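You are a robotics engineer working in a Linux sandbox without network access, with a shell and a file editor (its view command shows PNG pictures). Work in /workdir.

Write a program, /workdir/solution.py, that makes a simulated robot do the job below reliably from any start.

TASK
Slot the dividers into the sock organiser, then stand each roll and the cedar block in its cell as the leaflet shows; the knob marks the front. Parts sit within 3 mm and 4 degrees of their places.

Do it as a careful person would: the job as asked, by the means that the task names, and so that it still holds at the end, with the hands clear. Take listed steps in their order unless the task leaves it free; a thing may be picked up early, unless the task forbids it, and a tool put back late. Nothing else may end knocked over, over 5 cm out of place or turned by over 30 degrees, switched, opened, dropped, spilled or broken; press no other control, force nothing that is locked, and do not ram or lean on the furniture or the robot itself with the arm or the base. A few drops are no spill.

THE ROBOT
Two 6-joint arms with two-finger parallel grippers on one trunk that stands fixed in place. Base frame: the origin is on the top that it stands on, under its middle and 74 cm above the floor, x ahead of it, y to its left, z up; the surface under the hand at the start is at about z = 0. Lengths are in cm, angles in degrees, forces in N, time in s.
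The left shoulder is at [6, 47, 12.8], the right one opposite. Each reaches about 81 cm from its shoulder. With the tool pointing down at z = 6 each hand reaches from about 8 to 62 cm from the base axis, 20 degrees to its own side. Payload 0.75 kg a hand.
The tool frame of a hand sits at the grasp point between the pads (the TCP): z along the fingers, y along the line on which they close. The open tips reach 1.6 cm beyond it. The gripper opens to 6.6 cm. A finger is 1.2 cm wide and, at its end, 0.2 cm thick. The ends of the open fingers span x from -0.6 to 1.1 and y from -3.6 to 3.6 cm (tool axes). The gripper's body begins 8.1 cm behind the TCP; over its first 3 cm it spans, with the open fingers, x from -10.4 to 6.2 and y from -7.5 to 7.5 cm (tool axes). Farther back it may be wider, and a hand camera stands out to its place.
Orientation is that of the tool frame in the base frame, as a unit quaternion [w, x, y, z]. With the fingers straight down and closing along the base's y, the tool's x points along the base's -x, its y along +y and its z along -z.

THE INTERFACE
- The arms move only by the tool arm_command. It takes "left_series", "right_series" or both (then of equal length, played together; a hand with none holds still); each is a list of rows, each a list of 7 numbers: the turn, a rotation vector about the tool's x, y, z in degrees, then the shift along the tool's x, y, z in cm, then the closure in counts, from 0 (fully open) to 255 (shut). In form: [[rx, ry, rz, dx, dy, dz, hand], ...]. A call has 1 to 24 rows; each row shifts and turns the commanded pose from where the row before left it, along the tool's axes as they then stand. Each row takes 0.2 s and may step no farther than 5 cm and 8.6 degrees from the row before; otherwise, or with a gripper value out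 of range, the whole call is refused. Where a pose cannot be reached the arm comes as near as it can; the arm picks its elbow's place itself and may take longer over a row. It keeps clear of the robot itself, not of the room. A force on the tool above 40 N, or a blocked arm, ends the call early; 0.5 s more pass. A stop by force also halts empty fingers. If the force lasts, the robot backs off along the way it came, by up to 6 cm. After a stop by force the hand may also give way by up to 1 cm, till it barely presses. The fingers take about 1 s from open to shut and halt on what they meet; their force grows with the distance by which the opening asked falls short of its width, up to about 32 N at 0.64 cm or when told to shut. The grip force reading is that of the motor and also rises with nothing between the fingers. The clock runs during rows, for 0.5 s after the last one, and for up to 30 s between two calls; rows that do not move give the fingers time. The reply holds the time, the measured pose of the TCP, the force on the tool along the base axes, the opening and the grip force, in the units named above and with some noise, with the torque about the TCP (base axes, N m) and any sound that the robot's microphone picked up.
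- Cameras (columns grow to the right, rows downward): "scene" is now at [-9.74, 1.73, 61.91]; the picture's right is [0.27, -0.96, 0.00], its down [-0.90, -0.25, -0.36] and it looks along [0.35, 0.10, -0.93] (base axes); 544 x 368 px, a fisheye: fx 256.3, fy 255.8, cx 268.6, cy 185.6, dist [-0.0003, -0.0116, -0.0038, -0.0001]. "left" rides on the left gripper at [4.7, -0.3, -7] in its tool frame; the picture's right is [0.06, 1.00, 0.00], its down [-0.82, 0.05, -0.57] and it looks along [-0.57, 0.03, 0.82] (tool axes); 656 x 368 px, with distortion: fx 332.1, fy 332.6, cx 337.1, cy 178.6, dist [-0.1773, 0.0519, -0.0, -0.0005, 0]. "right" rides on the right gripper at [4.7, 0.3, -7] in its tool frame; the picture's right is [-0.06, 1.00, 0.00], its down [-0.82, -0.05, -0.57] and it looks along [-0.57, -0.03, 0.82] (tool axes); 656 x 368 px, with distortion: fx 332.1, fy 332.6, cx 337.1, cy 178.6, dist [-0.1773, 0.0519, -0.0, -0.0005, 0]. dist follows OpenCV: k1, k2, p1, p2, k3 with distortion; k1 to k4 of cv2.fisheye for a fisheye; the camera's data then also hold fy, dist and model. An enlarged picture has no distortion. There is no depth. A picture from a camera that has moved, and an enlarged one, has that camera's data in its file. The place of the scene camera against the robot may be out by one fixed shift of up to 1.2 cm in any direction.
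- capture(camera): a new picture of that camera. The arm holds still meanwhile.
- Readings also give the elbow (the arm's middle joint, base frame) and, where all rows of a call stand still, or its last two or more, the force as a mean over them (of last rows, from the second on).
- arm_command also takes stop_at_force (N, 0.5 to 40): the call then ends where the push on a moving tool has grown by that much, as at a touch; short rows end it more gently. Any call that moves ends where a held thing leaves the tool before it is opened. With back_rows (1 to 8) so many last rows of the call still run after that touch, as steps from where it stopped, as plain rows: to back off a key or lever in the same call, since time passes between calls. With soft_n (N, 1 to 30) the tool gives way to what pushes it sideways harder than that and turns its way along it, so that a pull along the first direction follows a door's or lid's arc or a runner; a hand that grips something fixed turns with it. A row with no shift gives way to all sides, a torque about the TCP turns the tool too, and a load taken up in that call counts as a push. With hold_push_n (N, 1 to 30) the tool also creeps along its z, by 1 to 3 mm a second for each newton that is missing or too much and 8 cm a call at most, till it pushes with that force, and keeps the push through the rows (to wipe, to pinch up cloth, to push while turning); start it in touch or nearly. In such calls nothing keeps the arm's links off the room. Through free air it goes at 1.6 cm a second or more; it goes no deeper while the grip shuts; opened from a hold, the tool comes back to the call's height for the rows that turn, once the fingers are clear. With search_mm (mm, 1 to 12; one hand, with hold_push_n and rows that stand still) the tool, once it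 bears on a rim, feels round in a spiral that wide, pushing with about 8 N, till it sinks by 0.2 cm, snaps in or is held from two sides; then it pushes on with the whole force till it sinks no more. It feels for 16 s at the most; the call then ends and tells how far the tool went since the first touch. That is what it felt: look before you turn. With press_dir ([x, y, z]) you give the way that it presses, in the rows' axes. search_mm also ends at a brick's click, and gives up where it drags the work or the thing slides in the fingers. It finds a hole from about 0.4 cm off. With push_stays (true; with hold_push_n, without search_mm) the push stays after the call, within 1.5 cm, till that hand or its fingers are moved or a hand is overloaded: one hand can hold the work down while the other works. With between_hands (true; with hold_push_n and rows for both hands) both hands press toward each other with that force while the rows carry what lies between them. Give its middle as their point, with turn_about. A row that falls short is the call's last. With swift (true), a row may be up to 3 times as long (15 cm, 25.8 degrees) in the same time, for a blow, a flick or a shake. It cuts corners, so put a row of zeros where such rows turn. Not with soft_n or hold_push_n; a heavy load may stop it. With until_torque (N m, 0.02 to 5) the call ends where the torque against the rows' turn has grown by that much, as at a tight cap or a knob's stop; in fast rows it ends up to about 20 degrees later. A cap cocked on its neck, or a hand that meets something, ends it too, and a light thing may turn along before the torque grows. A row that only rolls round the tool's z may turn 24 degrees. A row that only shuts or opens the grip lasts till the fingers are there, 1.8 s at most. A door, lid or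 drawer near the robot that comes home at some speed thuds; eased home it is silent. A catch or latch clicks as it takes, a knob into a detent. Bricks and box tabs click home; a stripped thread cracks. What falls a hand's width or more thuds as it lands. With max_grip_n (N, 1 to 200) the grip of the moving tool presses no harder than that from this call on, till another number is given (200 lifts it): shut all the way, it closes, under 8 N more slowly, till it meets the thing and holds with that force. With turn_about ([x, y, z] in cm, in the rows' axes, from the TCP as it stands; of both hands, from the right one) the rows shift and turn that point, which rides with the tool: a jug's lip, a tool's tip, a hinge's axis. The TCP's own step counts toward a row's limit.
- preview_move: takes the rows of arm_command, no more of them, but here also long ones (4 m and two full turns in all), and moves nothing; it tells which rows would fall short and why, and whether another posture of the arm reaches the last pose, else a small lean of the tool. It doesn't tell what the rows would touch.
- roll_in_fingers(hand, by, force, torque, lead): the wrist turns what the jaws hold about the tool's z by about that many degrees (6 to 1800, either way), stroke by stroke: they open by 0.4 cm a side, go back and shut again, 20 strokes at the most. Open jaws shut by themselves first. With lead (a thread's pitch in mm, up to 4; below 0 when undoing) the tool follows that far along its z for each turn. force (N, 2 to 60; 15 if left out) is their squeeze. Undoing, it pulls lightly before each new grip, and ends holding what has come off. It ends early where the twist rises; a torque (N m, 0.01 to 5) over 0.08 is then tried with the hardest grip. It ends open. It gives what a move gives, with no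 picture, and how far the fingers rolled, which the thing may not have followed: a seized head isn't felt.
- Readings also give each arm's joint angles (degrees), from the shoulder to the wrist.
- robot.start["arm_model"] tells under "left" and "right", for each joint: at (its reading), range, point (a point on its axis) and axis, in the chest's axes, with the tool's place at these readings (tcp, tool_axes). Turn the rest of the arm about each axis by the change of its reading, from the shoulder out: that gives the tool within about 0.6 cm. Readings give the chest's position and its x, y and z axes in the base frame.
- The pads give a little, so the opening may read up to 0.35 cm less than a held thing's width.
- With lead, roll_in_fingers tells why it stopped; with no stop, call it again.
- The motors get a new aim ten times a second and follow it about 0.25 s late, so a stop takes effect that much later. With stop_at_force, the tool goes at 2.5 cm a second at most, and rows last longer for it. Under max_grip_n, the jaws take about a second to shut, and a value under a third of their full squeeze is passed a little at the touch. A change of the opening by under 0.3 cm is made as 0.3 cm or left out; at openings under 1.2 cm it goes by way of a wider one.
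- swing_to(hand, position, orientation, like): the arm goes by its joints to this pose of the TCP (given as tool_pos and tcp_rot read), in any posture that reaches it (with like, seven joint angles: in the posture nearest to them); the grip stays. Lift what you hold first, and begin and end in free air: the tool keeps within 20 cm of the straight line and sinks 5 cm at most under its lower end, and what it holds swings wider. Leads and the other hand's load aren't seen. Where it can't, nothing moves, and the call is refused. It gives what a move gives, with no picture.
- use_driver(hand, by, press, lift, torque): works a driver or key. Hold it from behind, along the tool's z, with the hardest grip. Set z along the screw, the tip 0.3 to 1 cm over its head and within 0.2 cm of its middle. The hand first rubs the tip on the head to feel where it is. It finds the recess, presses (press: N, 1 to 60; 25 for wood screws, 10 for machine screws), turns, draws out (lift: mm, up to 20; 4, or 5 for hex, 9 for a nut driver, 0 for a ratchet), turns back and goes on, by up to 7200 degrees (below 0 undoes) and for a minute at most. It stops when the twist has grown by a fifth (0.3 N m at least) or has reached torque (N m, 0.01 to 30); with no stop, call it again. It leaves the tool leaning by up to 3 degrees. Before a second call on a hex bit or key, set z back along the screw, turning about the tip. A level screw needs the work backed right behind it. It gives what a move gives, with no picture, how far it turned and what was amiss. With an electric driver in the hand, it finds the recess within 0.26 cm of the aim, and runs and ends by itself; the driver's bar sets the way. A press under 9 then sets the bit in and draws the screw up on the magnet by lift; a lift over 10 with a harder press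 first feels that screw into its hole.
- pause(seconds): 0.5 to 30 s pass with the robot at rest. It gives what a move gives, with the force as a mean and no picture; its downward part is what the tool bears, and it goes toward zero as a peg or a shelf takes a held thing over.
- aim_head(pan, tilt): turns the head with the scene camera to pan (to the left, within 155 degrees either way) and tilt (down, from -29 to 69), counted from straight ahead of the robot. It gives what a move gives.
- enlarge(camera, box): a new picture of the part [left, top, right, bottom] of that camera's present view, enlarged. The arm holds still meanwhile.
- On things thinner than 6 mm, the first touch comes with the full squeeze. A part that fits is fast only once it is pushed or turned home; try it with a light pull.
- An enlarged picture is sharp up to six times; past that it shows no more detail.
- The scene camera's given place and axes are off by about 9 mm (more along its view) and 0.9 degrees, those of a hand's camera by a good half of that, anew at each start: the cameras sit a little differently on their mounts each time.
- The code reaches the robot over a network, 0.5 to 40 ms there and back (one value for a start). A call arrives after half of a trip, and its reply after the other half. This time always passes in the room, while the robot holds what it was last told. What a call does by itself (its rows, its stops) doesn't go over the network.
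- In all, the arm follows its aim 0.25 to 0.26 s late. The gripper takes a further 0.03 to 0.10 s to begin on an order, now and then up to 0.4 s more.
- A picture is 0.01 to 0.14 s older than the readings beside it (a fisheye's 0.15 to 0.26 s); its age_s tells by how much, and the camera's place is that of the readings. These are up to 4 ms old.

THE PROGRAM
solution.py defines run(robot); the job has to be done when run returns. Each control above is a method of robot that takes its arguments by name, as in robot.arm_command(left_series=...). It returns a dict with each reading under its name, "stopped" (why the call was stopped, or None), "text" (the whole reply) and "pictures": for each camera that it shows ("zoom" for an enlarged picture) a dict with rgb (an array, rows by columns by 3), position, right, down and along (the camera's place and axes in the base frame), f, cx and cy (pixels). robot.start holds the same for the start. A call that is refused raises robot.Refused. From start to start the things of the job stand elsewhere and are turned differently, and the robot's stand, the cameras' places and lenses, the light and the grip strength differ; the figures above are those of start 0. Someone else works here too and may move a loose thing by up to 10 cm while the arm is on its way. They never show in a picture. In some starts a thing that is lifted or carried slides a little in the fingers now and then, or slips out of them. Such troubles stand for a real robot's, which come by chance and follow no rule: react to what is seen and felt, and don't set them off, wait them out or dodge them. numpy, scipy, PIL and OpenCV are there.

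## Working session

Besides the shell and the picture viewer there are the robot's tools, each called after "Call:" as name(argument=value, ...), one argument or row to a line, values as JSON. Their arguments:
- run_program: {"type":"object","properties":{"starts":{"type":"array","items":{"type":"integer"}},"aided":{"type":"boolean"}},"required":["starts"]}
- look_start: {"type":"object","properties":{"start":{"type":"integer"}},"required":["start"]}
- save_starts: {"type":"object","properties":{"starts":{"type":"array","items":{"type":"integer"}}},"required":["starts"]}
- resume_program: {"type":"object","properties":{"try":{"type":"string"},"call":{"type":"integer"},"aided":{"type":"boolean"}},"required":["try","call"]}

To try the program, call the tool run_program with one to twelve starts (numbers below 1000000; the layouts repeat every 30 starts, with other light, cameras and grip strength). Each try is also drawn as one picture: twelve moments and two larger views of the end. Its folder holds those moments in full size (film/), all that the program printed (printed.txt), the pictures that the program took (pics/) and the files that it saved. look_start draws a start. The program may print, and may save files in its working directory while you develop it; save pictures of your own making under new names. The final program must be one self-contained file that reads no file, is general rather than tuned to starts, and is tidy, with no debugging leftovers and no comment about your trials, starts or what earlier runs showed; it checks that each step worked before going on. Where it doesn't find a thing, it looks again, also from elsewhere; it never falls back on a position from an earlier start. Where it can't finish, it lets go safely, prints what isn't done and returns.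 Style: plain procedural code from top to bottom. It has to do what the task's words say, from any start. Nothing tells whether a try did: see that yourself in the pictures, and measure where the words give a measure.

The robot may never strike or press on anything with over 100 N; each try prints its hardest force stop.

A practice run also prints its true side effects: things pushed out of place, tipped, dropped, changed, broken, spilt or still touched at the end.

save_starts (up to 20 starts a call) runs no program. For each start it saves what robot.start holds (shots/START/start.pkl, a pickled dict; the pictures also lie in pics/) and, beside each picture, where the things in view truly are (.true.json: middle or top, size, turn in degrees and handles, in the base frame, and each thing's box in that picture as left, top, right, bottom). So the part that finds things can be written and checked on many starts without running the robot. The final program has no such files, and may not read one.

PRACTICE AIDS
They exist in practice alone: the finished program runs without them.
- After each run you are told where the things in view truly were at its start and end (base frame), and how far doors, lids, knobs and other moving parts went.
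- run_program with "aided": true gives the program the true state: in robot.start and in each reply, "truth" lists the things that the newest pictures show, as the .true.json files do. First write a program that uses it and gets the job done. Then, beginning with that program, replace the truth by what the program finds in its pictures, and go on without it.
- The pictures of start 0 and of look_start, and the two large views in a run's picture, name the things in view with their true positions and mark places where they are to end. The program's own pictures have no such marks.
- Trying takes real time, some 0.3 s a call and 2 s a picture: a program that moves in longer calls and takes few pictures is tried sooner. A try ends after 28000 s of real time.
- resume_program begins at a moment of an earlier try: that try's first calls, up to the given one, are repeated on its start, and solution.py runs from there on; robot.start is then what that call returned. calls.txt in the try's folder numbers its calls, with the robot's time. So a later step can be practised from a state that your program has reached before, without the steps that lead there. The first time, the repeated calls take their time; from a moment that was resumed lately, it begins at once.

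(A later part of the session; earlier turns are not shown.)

Call:
run_program(
  starts=[100,101,102,103,104,105,106,107,108,109,110,111],
)

```text
start 100: the program ran to its end; ended at 1194 s after 915 calls; force stops 0; side effects: none; picture: runs/029_start100/film.png
truly, at the start (base frame, cm): sock organiser middle [31.5, 2.0, 4.4], turned -90.0 degrees; long divider middle [38.0, 35.0, 2.9], turned -90.0 degrees; long divider middle [34.0, 35.0, 2.9], turned -90.0 degrees; short divider middle [30.0, 35.0, 2.9], turned -90.0 degrees; short divider middle [26.0, 35.0, 2.9], turned -90.0 degrees; short divider middle [22.0, 35.0, 2.9], turned -90.0 degrees; sock roll middle [30.5, -37.2, 4.0], turned -90.0 degrees; sock roll middle [38.7, -20.8, 4.0], turned -90.0 degrees; sock roll middle [22.3, -29.0, 4.0], turned -90.0 degrees; sock roll middle [38.7, -37.2, 4.0], turned -90.0 degrees; sock roll middle [38.7, -29.0, 4.0], turned -90.0 degrees; sock roll middle [22.3, -37.2, 4.0], turned -90.0 degrees; rolled tie middle [30.5, -20.8, 4.2], turned -90.0 degrees; rolled tie middle [22.3, -20.8, 4.2], turned -90.0 degrees; cedar block middle [30.5, -29.0, 3.9], turned -90.0 degrees; sock tray middle [30.5, -29.0, 0.6], turned -90.0 degrees
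truly, at the end (base frame, cm): sock organiser middle [31.5, 2.0, 4.4], turned -90.0 degrees; long divider middle [29.4, 2.0, 3.3], turned -90.0 degrees; long divider middle [36.0, 2.0, 3.3], turned -90.0 degrees; short divider middle [32.7, -5.0, 3.3], turned 180.0 degrees; short divider middle [32.7, 2.0, 3.3], turned 0.0 degrees; short divider middle [32.6, 9.0, 3.3], turned 180.0 degrees; sock roll middle [39.4, 5.4, 4.4], turned -90.0 degrees; sock roll middle [39.4, 12.5, 4.4], turned -61.0 degrees; sock roll middle [32.7, 12.5, 4.4], turned -30.0 degrees; sock roll middle [32.6, 5.4, 4.4], turned -60.0 degrees; sock roll middle [26.1, 12.5, 4.4], turned 15.0 degrees; sock roll middle [26.1, 5.6, 4.4], turned 45.0 degrees; rolled tie middle [39.5, -8.5, 4.6], turned -120.0 degrees; rolled tie middle [32.8, -8.6, 4.6], turned -90.0 degrees; cedar block middle [26.0, -1.6, 4.3], turned -91.0 degrees; divider tray middle [30.0, 35.0, 1.0], turned -90.0 degrees
truly, parts that move: socket bar switch turns from -6 (shut) to 6 (open) degrees: -6 at the start, -6 to -6 on the way, -6 at the end
Not done: a cedar block; it is not in its place.

start 101: the program ran to its end; ended at 871 s after 692 calls; force stops 0; side effects: none; picture: runs/029_start101/film.png
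truly, at the start (base frame, cm): sock organiser middle [36.5, -3.0, 4.4], turned -90.0 degrees; long divider middle [43.2, 29.5, 2.9], turned -87.0 degrees; long divider middle [39.2, 29.3, 2.9], turned -87.0 degrees; short divider middle [35.2, 29.1, 2.9], turned -87.0 degrees; short divider middle [31.2, 28.9, 2.9], turned -87.0 degrees; short divider middle [27.2, 28.8, 2.9], turned -87.0 degrees; sock roll middle [35.5, -42.2, 4.0], turned -90.0 degrees; sock roll middle [43.7, -25.8, 4.0], turned -90.0 degrees; sock roll middle [27.3, -34.0, 4.0], turned -90.0 degrees; sock roll middle [43.7, -42.2, 4.0], turned -90.0 degrees; sock roll middle [43.7, -34.0, 4.0], turned -90.0 degrees; sock roll middle [27.3, -42.2, 4.0], turned -90.0 degrees; rolled tie middle [35.5, -25.8, 4.2], turned -90.0 degrees; rolled tie middle [27.3, -25.8, 4.2], turned -90.0 degrees; cedar block middle [35.5, -34.0, 3.9], turned -90.0 degrees; divider tray middle [35.2, 29.1, 1.0], turned -87.0 degrees
truly, at the end (base frame, cm): sock organiser middle [36.5, -3.0, 4.4], turned -90.0 degrees; long divider middle [41.0, -3.1, 3.3], turned -90.0 degrees; long divider middle [34.3, -3.1, 3.3], turned -90.0 degrees; short divider middle [37.6, 3.9, 3.3], turned 0.0 degrees; short divider middle [37.7, -3.1, 3.3], turned -180.0 degrees; short divider middle [37.6, -10.1, 3.3], turned 0.0 degrees; sock roll middle [44.3, 7.5, 4.4], turned -30.0 degrees; sock roll middle [44.3, 0.5, 4.4], turned -75.0 degrees; sock roll middle [37.6, 0.6, 4.4], turned -166.0 degrees; sock roll middle [37.7, 7.6, 4.4], turned -45.0 degrees; sock roll middle [31.0, 7.6, 4.4], turned 0.0 degrees; sock roll middle [31.0, 0.6, 4.4], turned -106.0 degrees; rolled tie middle [44.5, -13.5, 4.6], turned -105.0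 degrees; rolled tie middle [37.7, -13.5, 4.6], turned -90.0 degrees; cedar block middle [31.0, -6.5, 4.3], turned -90.0 degrees; sock tray middle [35.5, -34.0, 0.6], turned -90.0 degrees
truly, parts that move: socket bar switch turns from -6 (shut) to 6 (open) degrees: -6 at the start, -6 to -6 on the way, -6 at the end
Done: all dividers and rolls are in their places.

start 102: the program ran to its end; ended at 1057 s after 848 calls; force stops 0; side effects: none; picture: runs/029_start102/film.png
truly, at the start (base frame, cm): sock organiser middle [36.5, 2.0, 4.4], turned -90.0 degrees; long divider middle [44.7, 34.2, 2.9], turned -88.0 degrees; long divider middle [40.7, 34.1, 2.9], turned -88.0 degrees; short divider middle [36.7, 34.0, 2.9], turned -88.0 degrees; short divider middle [32.7, 33.9, 2.9], turned -88.0 degrees; short divider middle [28.7, 33.8, 2.9], turned -88.0 degrees; sock roll middle [35.5, -37.2, 4.0], turned -90.0 degrees; sock roll middle [43.7, -20.8, 4.0], turned -90.0 degrees; sock roll middle [27.3, -29.0, 4.0], turned -90.0 degrees; sock roll middle [43.7, -37.2, 4.0], turned -90.0 degrees; sock roll middle [43.7, -29.0, 4.0], turned -90.0 degrees; sock roll middle [27.3, -37.2, 4.0], turned -90.0 degrees; rolled tie middle [35.5, -20.8, 4.2], turned -90.0 degrees; rolled tie middle [27.3, -20.8, 4.2], turned -90.0 degrees; cedar block middle [35.5, -29.0, 3.9], turned -90.0 degrees; sock tray middle [35.5, -29.0, 0.6], turned -90.0 degrees
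truly, at the end (base frame, cm): sock organiser middle [36.5, 2.0, 4.4], turned -90.0 degrees; long divider middle [34.3, 1.9, 3.3], turned -90.0 degrees; long divider middle [41.0, 1.9, 3.3], turned -90.0 degrees; short divider middle [37.7, 8.8, 3.3], turned 0.0 degrees; short divider middle [37.7, 1.8, 3.3], turned 0.0 degrees; short divider middle [37.7, -5.1, 3.3], turned -180.0 degrees; sock roll middle [44.5, 12.5, 4.4], turned -22.0 degrees; sock roll middle [44.4, 5.7, 4.4], turned -89.0 degrees; sock roll middle [37.7, 12.6, 4.4], turned -29.0 degrees; sock roll middle [37.7, 5.5, 4.4], turned -58.0 degrees; sock roll middle [31.0, 12.5, 4.4], turned 17.0 degrees; sock roll middle [31.1, 5.4, 4.4], turned -14.0 degrees; rolled tie middle [44.4, -8.5, 4.6], turned -104.0 degrees; rolled tie middle [37.7, -8.4, 4.6], turned -85.0 degrees; cedar block middle [30.9, -1.6, 4.3], turned -89.0 degrees; divider tray middle [36.5, 34.0, 1.0], turned -88.0 degrees
truly, parts that move: socket bar switch turns from -6 (shut) to 6 (open) degrees: -6 at the start, -6 to -6 on the way, -6 at the end
Done: all dividers and rolls are in their places.

start 103: the program ran to its end; ended at 387 s after 237 calls; force stops 0; side effects: none; picture: runs/029_start103/film.png
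truly, at the start (base frame, cm): sock organiser middle [36.5, 2.0, 4.4], turned -90.0 degrees; long divider middle [43.0, 35.0, 2.9], turned -90.0 degrees; long divider middle [39.0, 35.0, 2.9], turned -90.0 degrees; short divider middle [35.0, 35.0, 2.9], turned -90.0 degrees; short divider middle [31.0, 35.0, 2.9], turned -90.0 degrees; short divider middle [27.0, 35.0, 2.9], turned -90.0 degrees; sock roll middle [35.5, -37.2, 4.0], turned -90.0 degrees; sock roll middle [43.7, -20.8, 4.0], turned -90.0 degrees; sock roll middle [27.3, -29.0, 4.0], turned -90.0 degrees; sock roll middle [43.7, -37.2, 4.0], turned -90.0 degrees; sock roll middle [43.7, -29.0, 4.0], turned -90.0 degrees; sock roll middle [27.3, -37.2, 4.0], turned -90.0 degrees; rolled tie middle [35.5, -20.8, 4.2], turned -90.0 degrees; rolled tie middle [27.3, -20.8, 4.2], turned -90.0 degrees; cedar block middle [35.5, -29.0, 3.9], turned -90.0 degrees; sock tray middle [35.5, -29.0, 0.6], turned -90.0 degrees
truly, at the end (base frame, cm): sock organiser middle [36.5, 2.0, 4.4], turned -90.0 degrees; long divider middle [44.7, 2.0, 1.0], turned -89.0 degrees; long divider middle [38.6, 35.0, 2.9], turned -90.0 degrees; short divider middle [34.6, 35.0, 2.9], turned -90.0 degrees; short divider middle [30.6, 35.0, 2.9], turned -90.0 degrees; short divider middle [26.6, 34.9, 2.9], turned -90.0 degrees; sock roll middle [35.5, -37.2, 4.0], turned -90.0 degrees; sock roll middle [43.7, -20.8, 4.0], turned -90.0 degrees; sock roll middle [27.3, -29.0, 4.0], turned -90.0 degrees; sock roll middle [43.7, -37.2, 4.0], turned -90.0 degrees; sock roll middle [43.7, -29.0, 4.0], turned -90.0 degrees; sock roll middle [27.3, -37.2, 4.0], turned -90.0 degrees; rolled tie middle [35.5, -20.8, 4.2], turned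 -90.0 degrees; rolled tie middle [27.3, -20.8, 4.2], turned -90.0 degrees; cedar block middle [35.5, -29.0, 3.9], turned -90.0 degrees; divider tray middle [34.6, 35.0, 1.0], turned -90.0 degrees
truly, parts that move: socket bar switch turns from -6 (shut) to 6 (open) degrees: -6 at the start, -6 to -6 on the way, -6 at the end
Not done: a long divider; it was not found.
Not done: a long divider; it is not in its place.
Not done: a short divider; it is not in its place.
Not done: a short divider; it is not in its place.
Not done: a short divider; it is not in its place.
Not done: a white roll; it is not in its place.
Not done: a white roll; it is not in its place.
Not done: a black roll; it is not in its place.
Not done: a black roll; it is not in its place.
Not done: a yellow roll; it is not in its place.
Not done: a green roll; it is not in its place.
Not done: a cedar block; it is not in its place.
Not done: a purple roll; it is not in its place.
Not done: a red roll; it is not in its place.

start 104: the program ran to its end; ended at 841 s after 672 calls; force stops 0; side effects: none; picture: runs/029_start104/film.png
truly, at the start (base frame, cm): sock organiser middle [31.5, -3.0, 4.4], turned -90.0 degrees; long divider middle [38.0, 30.0, 2.9], turned -90.0 degrees; long divider middle [34.0, 30.0, 2.9], turned -90.0 degrees; short divider middle [30.0, 30.0, 2.9], turned -90.0 degrees; short divider middle [26.0, 30.0, 2.9], turned -90.0 degrees; short divider middle [22.0, 30.0, 2.9], turned -90.0 degrees; sock roll middle [30.5, -42.2, 4.0], turned -90.0 degrees; sock roll middle [38.7, -25.8, 4.0], turned -90.0 degrees; sock roll middle [22.3, -34.0, 4.0], turned -90.0 degrees; sock roll middle [38.7, -42.2, 4.0], turned -90.0 degrees;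 sock roll middle [38.7, -34.0, 4.0], turned -90.0 degrees; sock roll middle [22.3, -42.2, 4.0], turned -90.0 degrees; rolled tie middle [30.5, -25.8, 4.2], turned -90.0 degrees; rolled tie middle [22.3, -25.8, 4.2], turned -90.0 degrees; cedar block middle [30.5, -34.0, 3.9], turned -90.0 degrees; sock tray middle [30.5, -34.0, 0.6], turned -90.0 degrees
truly, at the end (base frame, cm): sock organiser middle [31.5, -3.0, 4.4], turned -90.0 degrees; long divider middle [29.4, -3.0, 3.3], turned -90.0 degrees; long divider middle [36.1, -3.0, 3.3], turned -90.0 degrees; short divider middle [32.7, 3.9, 3.3], turned 0.0 degrees; short divider middle [32.7, -10.0, 3.3], turned 0.0 degrees; short divider middle [32.7, -3.0, 3.3], turned -180.0 degrees; sock roll middle [39.4, 7.6, 4.4], turned -45.0 degrees; sock roll middle [39.3, 0.6, 4.4], turned -75.0 degrees; sock roll middle [32.8, 0.4, 4.4], turned -135.0 degrees; sock roll middle [32.7, 7.5, 4.4], turned -45.0 degrees; sock roll middle [26.0, 7.5, 4.4], turned 15.0 degrees; sock roll middle [26.1, 0.6, 4.4], turned -15.0 degrees; rolled tie middle [39.4, -13.5, 4.6], turned -56.0 degrees; rolled tie middle [32.7, -13.5, 4.6], turned -88.0 degrees; cedar block middle [26.0, -6.4, 4.3], turned -90.0 degrees; sock tray middle [30.5, -34.0, 0.6], turned -90.0 degrees
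truly, parts that move: socket bar switch turns from -6 (shut) to 6 (open) degrees: -6 at the start, -6 to -6 on the way, -6 at the end
Done: all dividers and rolls are in their places.

start 105: the program ran to its end; ended at 972 s after 768 calls; force stops 0; side effects: none; picture: runs/029_start105/film.png
truly, at the start (base frame, cm): sock organiser middle [36.5, 2.0, 4.4], turned -90.0 degrees; long divider middle [43.0, 35.0, 2.9], turned -90.0 degrees; long divider middle [39.0, 35.0, 2.9], turned -90.0 degrees; short divider middle [35.0, 35.0, 2.9], turned -90.0 degrees; short divider middle [31.0, 35.0, 2.9], turned -90.0 degrees; short divider middle [27.0, 35.0, 2.9], turned -90.0 degrees; sock roll middle [35.5, -37.2, 4.0], turned -90.0 degrees; sock roll middle [43.7, -20.8, 4.0], turned -90.0 degrees; sock roll middle [27.3, -29.0, 4.0], turned -90.0 degrees; sock roll middle [43.7, -37.2, 4.0], turned -90.0 degrees; sock roll middle [43.7, -29.0, 4.0], turned -90.0 degrees; sock roll middle [27.3, -37.2, 4.0], turned -90.0 degrees; rolled tie middle [35.5, -20.8, 4.2], turned -90.0 degrees; rolled tie middle [27.3, -20.8, 4.2], turned -90.0 degrees; cedar block middle [35.5, -29.0, 3.9], turned -90.0 degrees; sock tray middle [35.5, -29.0, 0.6], turned -90.0 degrees
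truly, at the end (base frame, cm): sock organiser middle [36.5, 2.0, 4.4], turned -90.0 degrees; long divider middle [34.4, 2.0, 3.3], turned -90.0 degrees; long divider middle [41.0, 2.0, 3.3], turned -90.0 degrees; short divider middle [37.7, 9.0, 3.3], turned 0.0 degrees; short divider middle [37.7, 2.0, 3.3], turned 0.0 degrees; short divider middle [37.7, -5.0, 3.3], turned 0.0 degrees; sock roll middle [44.4, 5.5, 4.4], turned -76.0 degrees; sock roll middle [44.3, 12.4, 4.4], turned -75.0 degrees; sock roll middle [37.6, 5.6, 4.4], turned -149.0 degrees; sock roll middle [37.6, 12.4, 4.4], turned 1.0 degrees; sock roll middle [31.1, 12.4, 4.4], turned 15.0 degrees; sock roll middle [31.1, 5.6, 4.4], turned -15.0 degrees; rolled tie middle [44.5, -8.5, 4.6], turned -121.0 degrees; rolled tie middle [37.8, -8.5, 4.6], turned -90.0 degrees; cedar block middle [31.1, -1.6, 4.3], turned -90.0 degrees; divider tray middle [34.7, 35.0, 1.0], turned -90.0 degrees
truly, parts that move: socket bar switch turns from -6 (shut) to 6 (open) degrees: -6 at the start, -6 to -6 on the way, -6 at the end
Done: all dividers and rolls are in their places.

start 106: the program ran to its end; ended at 879 s after 715 calls; force stops 0; side effects: none; picture: runs/029_start106/film.png
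truly, at the start (base frame, cm): sock organiser middle [36.5, 2.0, 4.4], turned -90.0 degrees; long divider middle [43.0, 35.0, 2.9], turned -90.0 degrees; long divider middle [39.0, 35.0, 2.9], turned -90.0 degrees; short divider middle [35.0, 35.0, 2.9], turned -90.0 degrees; short divider middle [31.0, 35.0, 2.9], turned -90.0 degrees; short divider middle [27.0, 35.0, 2.9], turned -90.0 degrees; sock roll middle [35.5, -37.2, 4.0], turned -90.0 degrees; sock roll middle [43.7, -20.8, 4.0], turned -90.0 degrees; sock roll middle [27.3, -29.0, 4.0], turned -90.0 degrees; sock roll middle [43.7, -37.2, 4.0], turned -90.0 degrees; sock roll middle [43.7, -29.0, 4.0], turned -90.0 degrees; sock roll middle [27.3, -37.2, 4.0], turned -90.0 degrees; rolled tie middle [35.5, -20.8, 4.2], turned -90.0 degrees; rolled tie middle [27.3, -20.8, 4.2], turned -90.0 degrees; cedar block middle [35.5, -29.0, 3.9], turned -90.0 degrees; sock tray middle [35.5, -29.0, 0.6], turned -90.0 degrees
truly, at the end (base frame, cm): sock organiser middle [36.5, 2.0, 4.4], turned -90.0 degrees; long divider middle [41.0, 2.1, 3.3], turned -90.0 degrees; long divider middle [34.4, 2.0, 3.3], turned -90.0 degrees; short divider middle [37.7, 9.0, 3.3], turned 0.0 degrees; short divider middle [37.7, 2.0, 3.3], turned 0.0 degrees; short divider middle [37.7, -5.0, 3.3], turned 180.0 degrees; sock roll middle [44.5, 12.5, 4.4], turned -29.0 degrees; sock roll middle [44.5, 5.5, 4.4], turned -76.0 degrees; sock roll middle [37.6, 5.4, 4.4], turned -149.0 degrees; sock roll middle [37.5, 12.5, 4.4], turned 12.0 degrees; sock roll middle [31.0, 12.5, 4.4], turned 15.0 degrees; sock roll middle [31.1, 5.5, 4.4], turned 30.0 degrees; rolled tie middle [44.5, -8.6, 4.6], turned -124.0 degrees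; rolled tie middle [37.7, -8.5, 4.6], turned -90.0 degrees; cedar block middle [31.1, -1.4, 4.3], turned -90.0 degrees; divider tray middle [34.7, 35.0, 1.0], turned -90.0 degrees
truly, parts that move: socket bar switch turns from -6 (shut) to 6 (open) degrees: -6 at the start, -6 to -6 on the way, -6 at the end
Done: all dividers and rolls are in their places.

start 107: the program ran to its end; ended at 968 s after 770 calls; force stops 0; side effects: none; picture: runs/029_start107/film.png
truly, at the start (base frame, cm): sock organiser middle [36.5, 2.0, 4.4], turned -90.0 degrees; long divider middle [43.8, 34.4, 2.9], turned -88.0 degrees; long divider middle [39.8, 34.2, 2.9], turned -88.0 degrees; short divider middle [35.8, 34.1, 2.9], turned -88.0 degrees; short divider middle [31.8, 33.9, 2.9], turned -88.0 degrees; short divider middle [27.8, 33.8, 2.9], turned -88.0 degrees; sock roll middle [35.5, -37.2, 4.0], turned -90.0 degrees; sock roll middle [43.7, -20.8, 4.0], turned -90.0 degrees; sock roll middle [27.3, -29.0, 4.0], turned -90.0 degrees; sock roll middle [43.7, -37.2, 4.0], turned -90.0 degrees; sock roll middle [43.7, -29.0, 4.0], turned -90.0 degrees; sock roll middle [27.3, -37.2, 4.0], turned -90.0 degrees; rolled tie middle [35.5, -20.8, 4.2], turned -90.0 degrees; rolled tie middle [27.3, -20.8, 4.2], turned -90.0 degrees; cedar block middle [35.5, -29.0, 3.9], turned -90.0 degrees; sock tray middle [35.5, -29.0, 0.6], turned -90.0 degrees
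truly, at the end (base frame, cm): sock organiser middle [36.5, 2.0, 4.4], turned -90.0 degrees; long divider middle [41.0, 2.0, 3.3], turned -90.0 degrees; long divider middle [34.3, 2.0, 3.3], turned -90.0 degrees; short divider middle [37.7, 9.0, 3.3], turned 0.0 degrees; short divider middle [37.7, 2.0, 3.3], turned 0.0 degrees; short divider middle [37.7, -5.0, 3.3], turned 180.0 degrees; sock roll middle [44.2, 12.5, 4.4], turned -30.0 degrees; sock roll middle [44.4, 5.5, 4.4], turned -76.0 degrees; sock roll middle [37.7, 5.4, 4.4], turned -151.0 degrees; sock roll middle [37.7, 12.5, 4.4], turned 15.0 degrees; sock roll middle [31.0, 12.4, 4.4], turned 31.0 degrees; sock roll middle [31.1, 5.6, 4.4], turned 30.0 degrees; rolled tie middle [44.4, -8.4, 4.6], turned -121.0 degrees; rolled tie middle [37.6, -8.6, 4.6], turned -90.0 degrees; cedar block middle [31.0, -1.6, 4.3], turned -90.0 degrees; divider tray middle [35.6, 34.1, 1.0], turned -88.0 degrees
truly, parts that move: socket bar switch turns from -6 (shut) to 6 (open) degrees: -6 at the start, -6 to -6 on the way, -6 at the end
Done: all dividers and rolls are in their places.

start 108: the program ran to its end; ended at 1058 s after 890 calls; force stops 0; side effects: none; picture: runs/029_start108/film.png
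truly, at the start (base frame, cm): sock organiser middle [36.6, 2.6, 4.4], turned -90.0 degrees; long divider middle [43.0, 35.0, 2.9], turned -90.0 degrees; long divider middle [39.0, 35.0, 2.9], turned -90.0 degrees; short divider middle [35.0, 35.0, 2.9], turned -90.0 degrees; short divider middle [31.0, 35.0, 2.9], turned -90.0 degrees; short divider middle [27.0, 35.0, 2.9], turned -90.0 degrees; sock roll middle [35.5, -37.2, 4.0], turned -90.0 degrees; sock roll middle [43.7, -20.8, 4.0], turned -90.0 degrees; sock roll middle [27.3, -29.0, 4.0], turned -90.0 degrees; sock roll middle [43.7, -37.2, 4.0], turned -90.0 degrees; sock roll middle [43.7, -29.0, 4.0], turned -90.0 degrees; sock roll middle [27.3, -37.2, 4.0], turned -90.0 degrees; rolled tie middle [35.5, -20.8, 4.2], turned -90.0 degrees; rolled tie middle [27.3, -20.8, 4.2], turned -90.0 degrees; cedar block middle [35.5, -29.0, 3.9], turned -90.0 degrees; sock tray middle [35.5, -29.0, 0.6], turned -90.0 degrees
truly, at the end (base frame, cm): sock organiser middle [36.6, 2.6, 4.4], turned -90.0 degrees; long divider middle [41.1, 2.7, 3.3], turned -90.0 degrees; long divider middle [34.4, 2.7, 3.3], turned -90.0 degrees; short divider middle [37.7, 9.7, 3.3], turned 0.0 degrees; short divider middle [37.8, 2.7, 3.3], turned 0.0 degrees; short divider middle [37.8, -4.3, 3.3], turned -180.0 degrees; sock roll middle [44.5, 13.0, 4.4], turned -30.0 degrees; sock roll middle [44.4, 6.1, 4.4], turned -75.0 degrees; sock roll middle [37.7, 13.1, 4.4], turned -30.0 degrees; sock roll middle [37.7, 6.2, 4.4], turned -45.0 degrees; sock roll middle [31.0, 13.1, 4.4], turned 30.0 degrees; sock roll middle [31.0, 6.1, 4.4], turned -1.0 degrees; rolled tie middle [44.5, -8.0, 4.6], turned -120.0 degrees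; rolled tie middle [37.8, -7.9, 4.6], turned -89.0 degrees; cedar block middle [31.2, -1.0, 4.3], turned -90.0 degrees; divider tray middle [34.9, 35.0, 1.0], turned -90.0 degrees
truly, parts that move: socket bar switch turns from -6 (shut) to 6 (open) degrees: -6 at the start, -6 to -6 on the way, -6 at the end
Done: all dividers and rolls are in their places.

start 109: the program ran to its end; ended at 788 s after 624 calls; force stops 0; side effects: none; picture: runs/029_start109/film.png
truly, at the start (base frame, cm): sock organiser middle [31.5, -3.0, 4.4], turned -90.0 degrees; long divider middle [38.0, 30.0, 2.9], turned -90.0 degrees; long divider middle [34.0, 30.0, 2.9], turned -90.0 degrees; short divider middle [30.0, 30.0, 2.9], turned -90.0 degrees; short divider middle [26.0, 30.0, 2.9], turned -90.0 degrees; short divider middle [22.0, 30.0, 2.9], turned -90.0 degrees; sock roll middle [30.5, -42.2, 4.0], turned -90.0 degrees; sock roll middle [38.7, -25.8, 4.0], turned -90.0 degrees; sock roll middle [22.3, -34.0, 4.0], turned -90.0 degrees; sock roll middle [38.7, -42.2, 4.0], turned -90.0 degrees; sock roll middle [38.7, -34.0, 4.0], turned -90.0 degrees; sock roll middle [22.3, -42.2, 4.0], turned -90.0 degrees; rolled tie middle [30.5, -25.8, 4.2], turned -90.0 degrees; rolled tie middle [22.3, -25.8, 4.2], turned -90.0 degrees; cedar block middle [30.5, -34.0, 3.9], turned -90.0 degrees; sock tray middle [30.5, -34.0, 0.6], turned -90.0 degrees
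truly, at the end (base frame, cm): sock organiser middle [31.5, -2.9, 4.4], turned -90.0 degrees; long divider middle [29.3, -3.0, 3.3], turned -90.0 degrees; long divider middle [36.0, -3.0, 3.3], turned -90.0 degrees; short divider middle [32.7, 4.0, 3.3], turned 0.0 degrees; short divider middle [32.7, -10.0, 3.3], turned 0.0 degrees; short divider middle [32.7, -3.0, 3.3], turned 180.0 degrees; sock roll middle [39.4, 0.6, 4.4], turned -60.0 degrees; sock roll middle [39.4, 7.6, 4.4], turned -76.0 degrees; sock roll middle [32.8, 0.5, 4.4], turned -141.0 degrees; sock roll middle [32.7, 7.6, 4.4], turned -46.0 degrees; sock roll middle [26.1, 7.6, 4.4], turned -90.0 degrees; sock roll middle [26.0, 0.6, 4.4], turned -31.0 degrees; rolled tie middle [39.3, -13.5, 4.6], turned -122.0 degrees; rolled tie middle [32.6, -13.3, 4.6], turned -90.0 degrees; cedar block middle [25.9, -6.4, 4.3], turned -91.0 degrees; sock tray middle [30.5, -34.0, 0.6], turned -90.0 degrees
truly, parts that move: socket bar switch turns from -6 (shut) to 6 (open) degrees: -6 at the start, -6 to -6 on the way, -6 at the end
Done: all dividers and rolls are in their places.

start 110: the program ran to its end; ended at 932 s after 759 calls; force stops 0; side effects: none; picture: runs/029_start110/film.png
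truly, at the start (base frame, cm): sock organiser middle [31.5, 2.0, 4.4], turned -90.0 degrees; long divider middle [38.0, 35.0, 2.9], turned -90.0 degrees; long divider middle [34.0, 35.0, 2.9], turned -90.0 degrees; short divider middle [30.0, 35.0, 2.9], turned -90.0 degrees; short divider middle [26.0, 35.0, 2.9], turned -90.0 degrees; short divider middle [22.0, 35.0, 2.9], turned -90.0 degrees; sock roll middle [30.5, -37.2, 4.0], turned -90.0 degrees; sock roll middle [38.7, -20.8, 4.0], turned -90.0 degrees; sock roll middle [22.3, -29.0, 4.0], turned -90.0 degrees; sock roll middle [38.7, -37.2, 4.0], turned -90.0 degrees; sock roll middle [38.7, -29.0, 4.0], turned -90.0 degrees; sock roll middle [22.3, -37.2, 4.0], turned -90.0 degrees; rolled tie middle [30.5, -20.8, 4.2], turned -90.0 degrees; rolled tie middle [22.3, -20.8, 4.2], turned -90.0 degrees; cedar block middle [30.5, -29.0, 3.9], turned -90.0 degrees; sock tray middle [30.5, -29.0, 0.6], turned -90.0 degrees
truly, at the end (base frame, cm): sock organiser middle [31.5, 2.0, 4.4], turned -90.0 degrees; long divider middle [29.4, 2.0, 3.3], turned -90.0 degrees; long divider middle [36.1, 2.1, 3.3], turned -90.0 degrees; short divider middle [32.7, 9.0, 3.3], turned 0.0 degrees; short divider middle [32.7, 2.0, 3.3], turned 0.0 degrees; short divider middle [32.7, -5.0, 3.3], turned -180.0 degrees; sock roll middle [39.3, 5.5, 4.4], turned -105.0 degrees; sock roll middle [39.4, 12.5, 4.4], turned -61.0 degrees; sock roll middle [32.7, 12.5, 4.4], turned -16.0 degrees; sock roll middle [32.7, 5.5, 4.4], turned -44.0 degrees; sock roll middle [26.0, 12.4, 4.4], turned 29.0 degrees; sock roll middle [26.1, 5.6, 4.4], turned 31.0 degrees; rolled tie middle [39.5, -8.5, 4.6], turned -120.0 degrees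; rolled tie middle [32.8, -8.4, 4.6], turned -90.0 degrees; cedar block middle [26.0, -1.5, 4.3], turned -90.0 degrees; divider tray middle [30.1, 35.0, 1.0], turned -90.0 degrees
truly, parts that move: socket bar switch turns from -6 (shut) to 6 (open) degrees: -6 at the start, -6 to -6 on the way, -6 at the end
Done: all dividers and rolls are in their places.

start 111: the program ran to its end; ended at 972 s after 759 calls; force stops 0; side effects: none; picture: runs/029_start111/film.png
truly, at the start (base frame, cm): sock organiser middle [36.5, 2.0, 4.4], turned -90.0 degrees; long divider middle [43.8, 34.1, 2.9], turned -90.0 degrees; long divider middle [39.8, 34.1, 2.9], turned -90.0 degrees; short divider middle [35.8, 34.1, 2.9], turned -90.0 degrees; short divider middle [31.8, 34.1, 2.9], turned -90.0 degrees; short divider middle [27.8, 34.1, 2.9], turned -90.0 degrees; sock roll middle [35.5, -37.2, 4.0], turned -90.0 degrees; sock roll middle [43.7, -20.8, 4.0], turned -90.0 degrees; sock roll middle [27.3, -29.0, 4.0], turned -90.0 degrees; sock roll middle [43.7, -37.2, 4.0], turned -90.0 degrees; sock roll middle [43.7, -29.0, 4.0], turned -90.0 degrees; sock roll middle [27.3, -37.2, 4.0], turned -90.0 degrees; rolled tie middle [34.0, -20.4, 4.2], turned 85.0 degrees; rolled tie middle [27.3, -20.8, 4.2], turned -90.0 degrees; cedar block middle [35.5, -29.0, 3.9], turned -90.0 degrees; sock tray middle [35.5, -29.0, 0.6], turned -90.0 degrees
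truly, at the end (base frame, cm): sock organiser middle [36.5, 2.0, 4.4], turned -90.0 degrees; long divider middle [41.1, 2.1, 3.3], turned -90.0 degrees; long divider middle [34.4, 2.1, 3.3], turned -90.0 degrees; short divider middle [37.8, 9.1, 3.3], turned 0.0 degrees; short divider middle [37.8, 2.1, 3.3], turned 0.0 degrees; short divider middle [37.8, -4.9, 3.3], turned -180.0 degrees; sock roll middle [44.5, 12.4, 4.4], turned -31.0 degrees; sock roll middle [44.4, 5.6, 4.4], turned -91.0 degrees; sock roll middle [37.8, 5.6, 4.4], turned -147.0 degrees; sock roll middle [37.7, 12.5, 4.4], turned -1.0 degrees; sock roll middle [31.0, 12.6, 4.4], turned 8.0 degrees; sock roll middle [31.1, 5.5, 4.4], turned 61.0 degrees; rolled tie middle [44.5, -8.4, 4.6], turned 55.0 degrees; rolled tie middle [37.7, -8.5, 4.6], turned -91.0 degrees; cedar block middle [31.1, -1.5, 4.3], turned -90.0 degrees; divider tray middle [35.4, 34.1, 1.0], turned -90.0 degrees
truly, parts that move: socket bar switch turns from -6 (shut) to 6 (open) degrees: -6 at the start, -6 to -6 on the way, -6 at the end
Done: all dividers and rolls are in their places.
```

```bash
cd /workdir && ls runs/029_start103 runs/029_start103/pics | head -80 && sed -n 1,400p runs/029_start103/calls.txt | cut -c1-170 | sed -n 30,130p
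```

```text
runs/029_start103:
calls.txt
film
film.png
pics
printed.txt
solution.py

runs/029_start103/pics:
000_left.json
000_left.png
000_right.json
000_right.png
000_scene.json
000_scene.png
006_scene.json
006_scene.png
007_zoom.json
007_zoom.png
008_zoom.json
008_zoom.png
009_zoom.json
009_zoom.png
010_zoom.json
010_zoom.png
011_zoom.json
011_zoom.png
015_right.json
015_right.png
019_right.json
019_right.png
026_left.json
026_left.png
030_left.json
030_left.png
033_zoom.json
033_zoom.png
037_left.json
037_left.png
038_zoom.json
038_zoom.png
051_left.json
051_left.png
052_zoom.json
052_zoom.png
066_left.json
066_left.png
067_zoom.json
067_zoom.png
071_left.json
071_left.png
072_zoom.json
072_zoom.png
076_scene.json
076_scene.png
077_zoom.json
077_zoom.png
078_zoom.json
078_zoom.png
079_zoom.json
079_zoom.png
080_zoom.json
080_zoom.png
081_zoom.json
081_zoom.png
087_left.json
087_left.png
088_zoom.json
088_zoom.png
109_scene.json
109_scene.png
110_zoom.json
110_zoom.png
111_zoom.json
111_zoom.png
112_zoom.json
112_zoom.png
113_zoom.json
113_zoom.png
114_zoom.json
30 66.0 s enlarge
31 67.2 s arm_command
32 68.1 s arm_command
33 69.0 s arm_command
34 70.0 s arm_command
35 70.9 s arm_command
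36 71.8 s arm_command
37 73.0 s arm_command
38 74.9 s arm_command
39 80.6 s arm_command
40 81.9 s arm_command
41 81.9 s capture
42 81.9 s enlarge
43 83.0 s arm_command
44 84.0 s arm_command
45 84.9 s arm_command
46 85.8 s arm_command
47 86.7 s arm_command
48 87.7 s arm_command
49 88.6 s arm_command
50 89.5 s arm_command
51 90.4 s arm_command
52 91.4 s arm_command
53 92.3 s arm_command
54 92.3 s capture
55 92.3 s enlarge
56 93.5 s arm_command
57 94.4 s arm_command
58 96.3 s arm_command
59 96.3 s capture
60 96.4 s enlarge
61 101.9 s arm_command
62 104.0 s arm_command
63 104.0 s capture
64 104.6 s enlarge
65 104.8 s enlarge
66 104.8 s enlarge
67 104.8 s enlarge
68 104.8 s enlarge
69 110.6 s arm_command
70 116.0 s arm_command
71 118.1 s arm_command
72 118.1 s capture
73 118.1 s enlarge
74 119.2 s arm_command
75 120.1 s arm_command
76 121.1 s arm_command
77 122.0 s arm_command
78 122.9 s arm_command
79 123.8 s arm_command
80 124.8 s arm_command
81 125.7 s arm_command
82 126.6 s arm_command
83 127.5 s arm_command
84 128.4 s arm_command
85 129.4 s arm_command
86 130.3 s arm_command
87 131.4 s arm_command
88 133.2 s arm_command
89 138.5 s arm_command
90 141.7 s arm_command
91 141.7 s capture
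92 142.3 s enlarge
93 142.4 s enlarge
94 142.4 s enlarge
95 142.4 s enlarge
96 142.5 s enlarge
97 148.5 s arm_command
98 153.8 s arm_command
99 154.9 s arm_command
100 155.0 s capture
101 155.0 s enlarge
102 156.1 s arm_command
103 157.0 s arm_command
104 157.9 s arm_command
105 158.9 s arm_command
106 160.0 s arm_command
107 161.7 s arm_command
108 164.2 s arm_command
109 164.3 s capture
110 164.3 s enlarge
111 165.4 s arm_command
112 166.3 s arm_command
113 167.3 s arm_command
114 168.2 s arm_command
115 169.1 s arm_command
116 170.0 s arm_command
117 171.0 s arm_command
118 171.9 s arm_command
119 172.8 s arm_command
120 173.8 s arm_command
121 173.8 s capture
122 173.8 s enlarge
123 174.9 s arm_command
124 175.9 s arm_command
125 177.8 s arm_command
126 177.8 s capture
127 177.8 s enlarge
128 183.3 s arm_command
129 185.6 s arm_command
130 185.7 s capture
```

View /workdir/runs/029_start103/film.png

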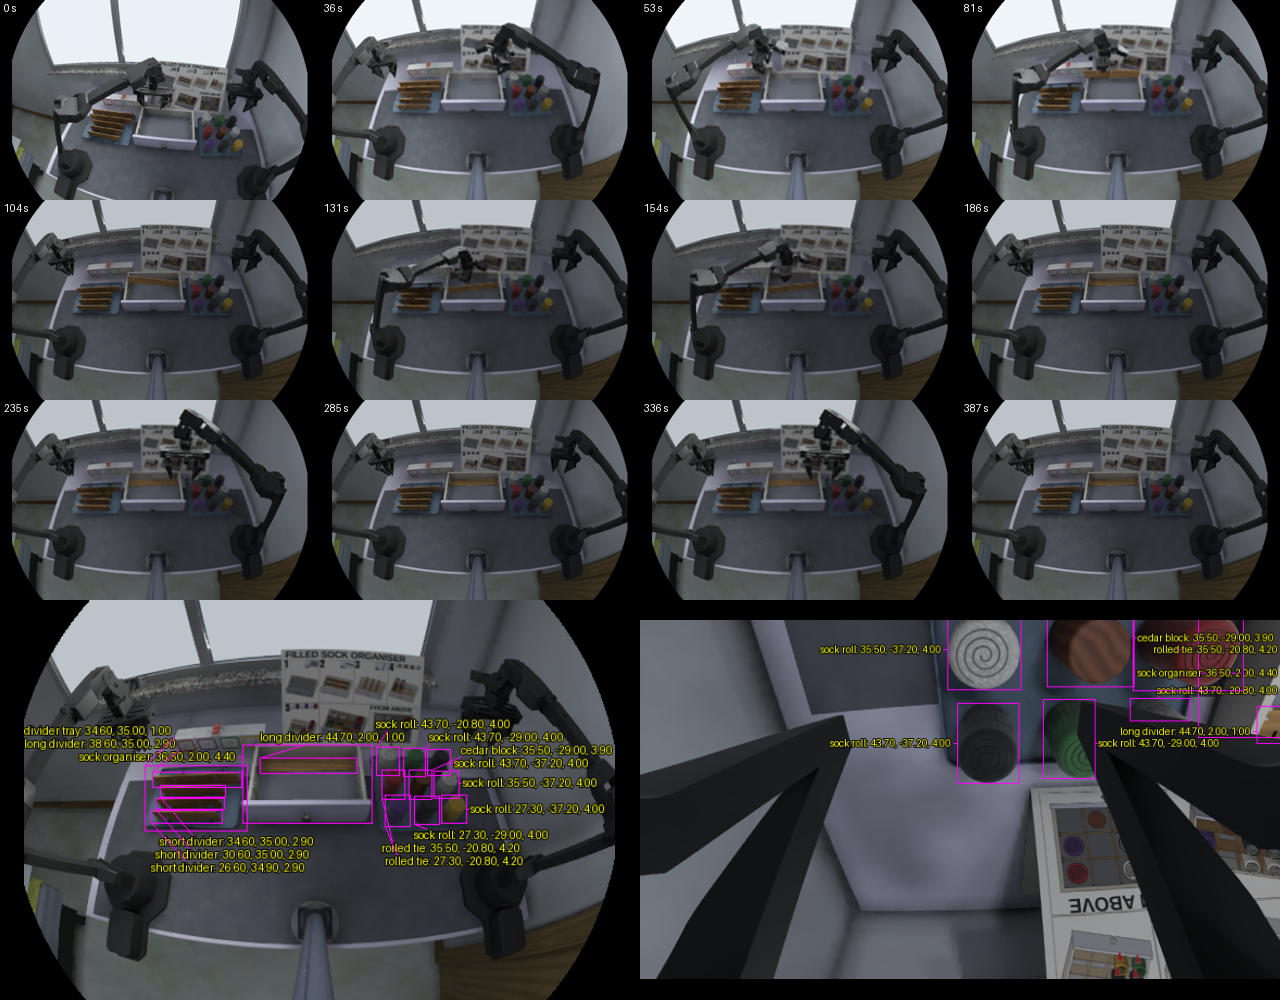

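```bash
cd /workdir && ls runs/029_start103/pics/*.png | xargs -n1 basename | tr '\n' ' ' ; cat dev/grid.py; P=runs/029_start103/pics; python dev/grid.py /tmp/g.png 2 1.0 $P/037_left.png $P/038_zoom.png $P/051_left.png $P/052_zoom.png $P/066_left.png $P/067_zoom.png $P/071_left.png $P/072_zoom.png
```

```text
000_left.png 000_right.png 000_scene.png 006_scene.png 007_zoom.png 008_zoom.png 009_zoom.png 010_zoom.png 011_zoom.png 015_right.png 019_right.png 026_left.png 030_left.png 033_zoom.png 037_left.png 038_zoom.png 051_left.png 052_zoom.png 066_left.png 067_zoom.png 071_left.png 072_zoom.png 076_scene.png 077_zoom.png 078_zoom.png 079_zoom.png 080_zoom.png 081_zoom.png 087_left.png 088_zoom.png 109_scene.png 110_zoom.png 111_zoom.png 112_zoom.png 113_zoom.png 114_zoom.png 119_left.png 120_zoom.png 129_left.png 130_zoom.png 142_left.png 143_zoom.png 147_left.png 148_zoom.png 152_scene.png 153_zoom.png 154_zoom.png 155_zoom.png 156_zoom.png 157_zoom.png 159_left.png 164_right.png 169_right.png 171_scene.png 172_zoom.png 173_zoom.png 174_zoom.png 175_zoom.png 176_zoom.png 178_left.png 183_right.png 187_right.png 190_scene.png 191_zoom.png 192_zoom.png 193_zoom.png 194_zoom.png 195_zoom.png 197_left.png 202_right.png 206_right.png 208_scene.png 209_zoom.png 210_zoom.png 211_zoom.png 212_zoom.png 213_zoom.png 215_left.png 220_right.png 224_right.png 226_scene.png 227_zoom.png 228_zoom.png 229_zoom.png 230_zoom.png 231_zoom.png 233_left.png 238_right.png 242_right.png 244_scene.png 245_zoom.png 246_zoom.png 247_zoom.png 248_zoom.png 249_zoom.png 251_left.png 255_right.png 260_right.png 262_scene.png 263_zoom.png 264_zoom.png 265_zoom.png 266_zoom.png 267_zoom.png import sys,cv2,numpy as np
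out=sys.argv[1]; cols=int(sys.argv[2]); sc=float(sys.argv[3]); fs=sys.argv[4:]
import os
if os.path.exists(out): os.remove(out)
ims=[cv2.imread(f) for f in fs]
ims=[cv2.resize(i,None,fx=sc,fy=sc,interpolation=cv2.INTER_CUBIC if sc>1 else cv2.INTER_AREA) for i in ims]
H=max(i.shape[0] for i in ims);W=max(i.shape[1] for i in ims)
rows=(len(ims)+cols-1)//cols
G=np.zeros((rows*H,cols*W,3),np.uint8)
for k,i in enumerate(ims):
    cv2.putText(i,fs[k].split('/')[-1][:-4],(4,14),0,0.45,(0,255,255),1)
    G[k//cols*H:k//cols*H+i.shape[0],k%cols*W:k%cols*W+i.shape[1]]=i
cv2.imwrite(out,G)
```

View /tmp/g.png

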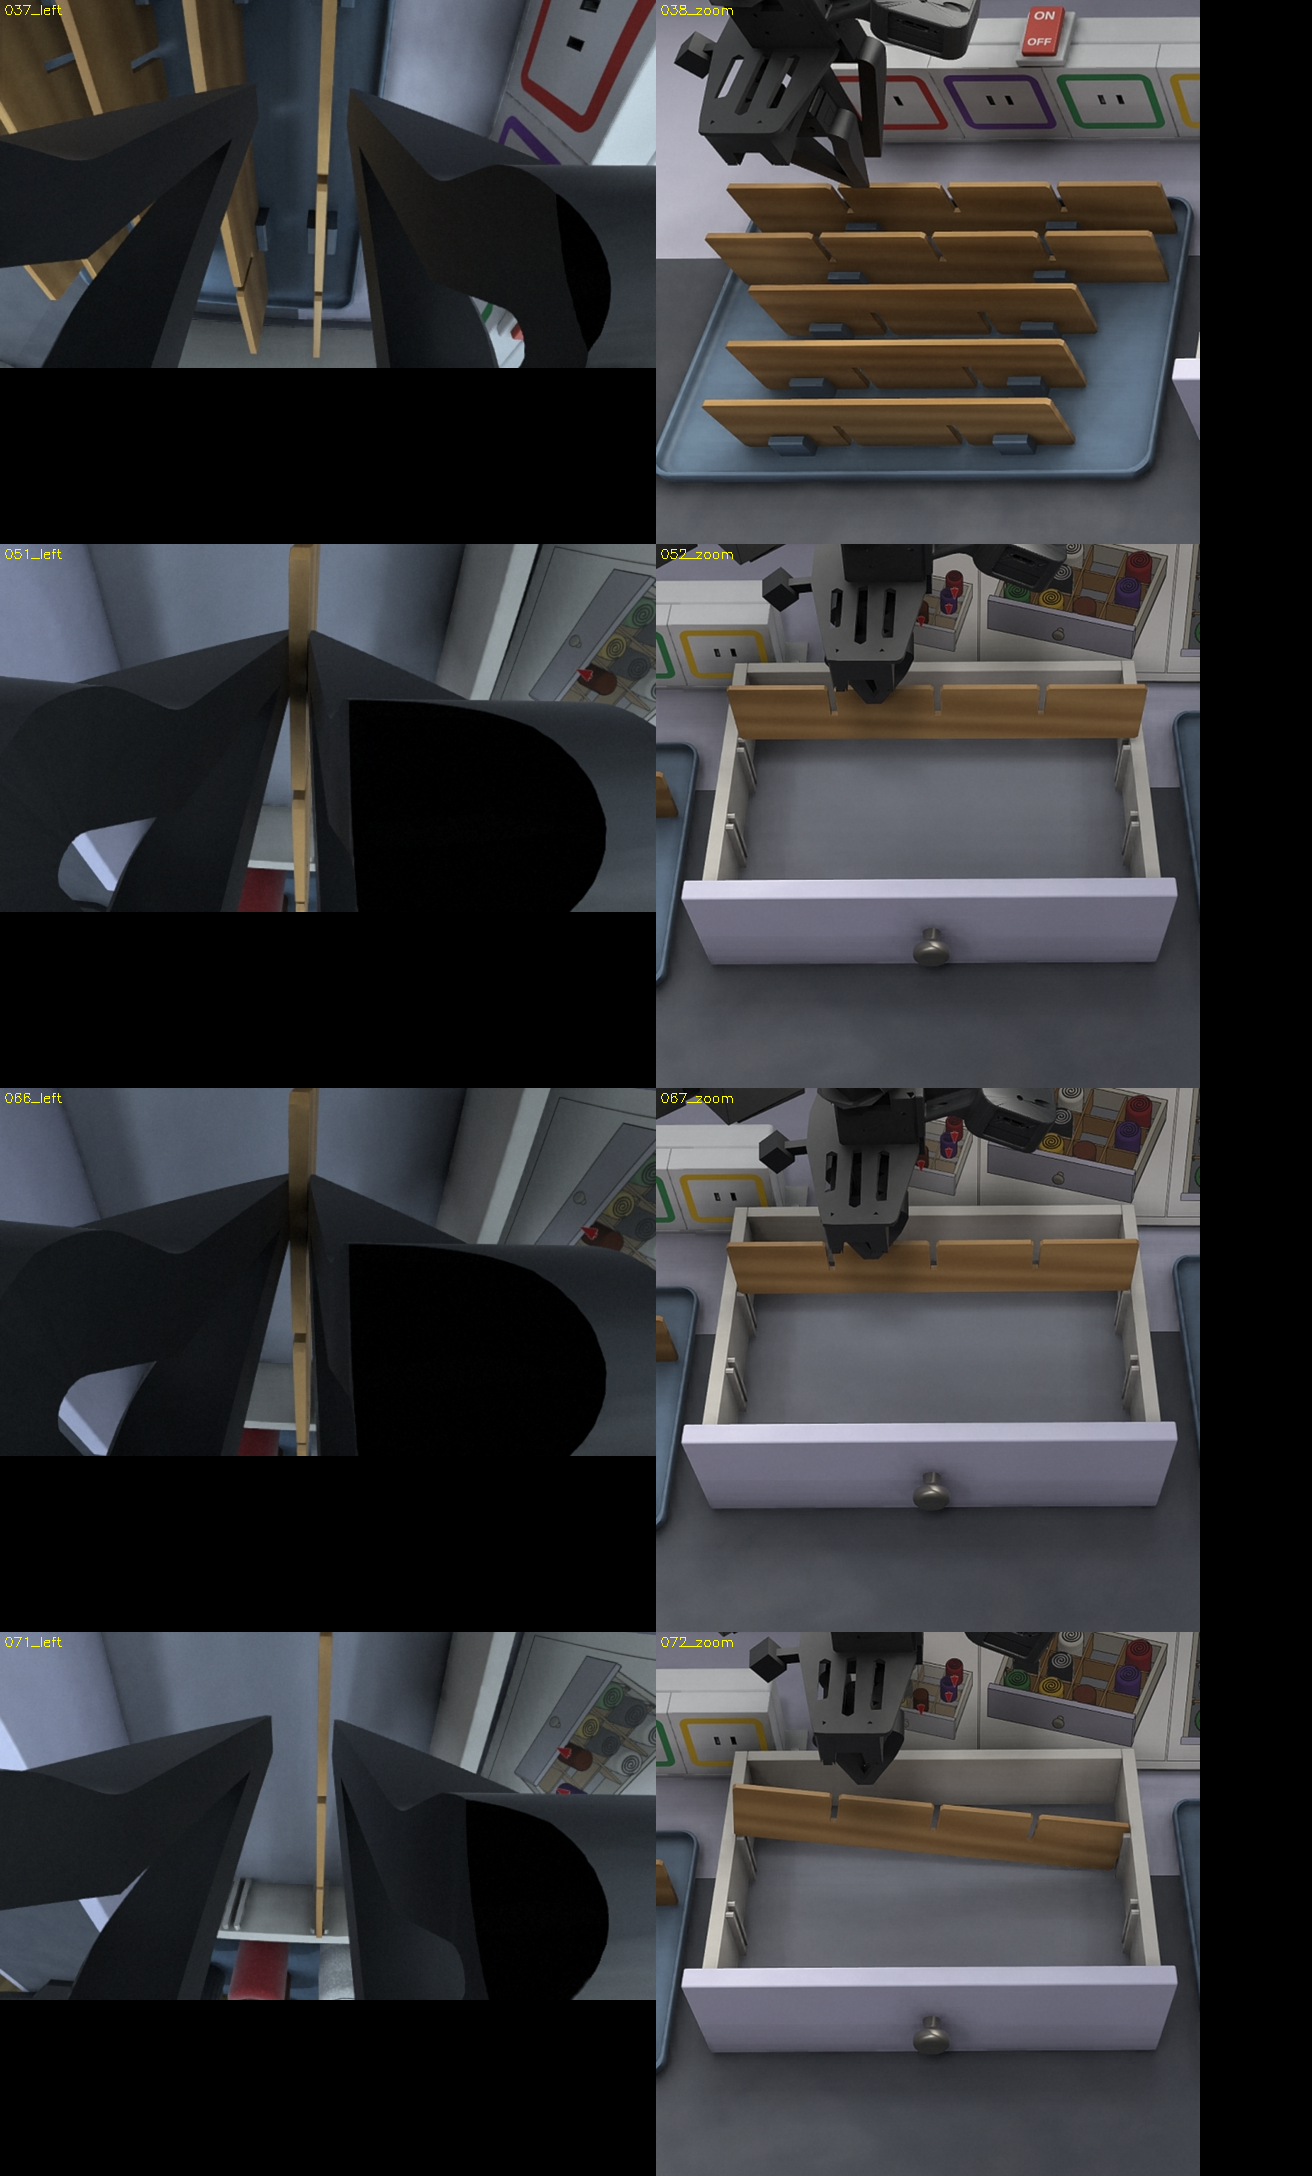

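```bash
cd /workdir && P=runs/029_start103/pics; python dev/grid.py /tmp/g.png 2 0.8 $P/077_zoom.png $P/088_zoom.png $P/110_zoom.png $P/120_zoom.png $P/129_left.png $P/130_zoom.png $P/142_left.png $P/143_zoom.png $P/147_left.png $P/148_zoom.png
```

```text
(no output)
```

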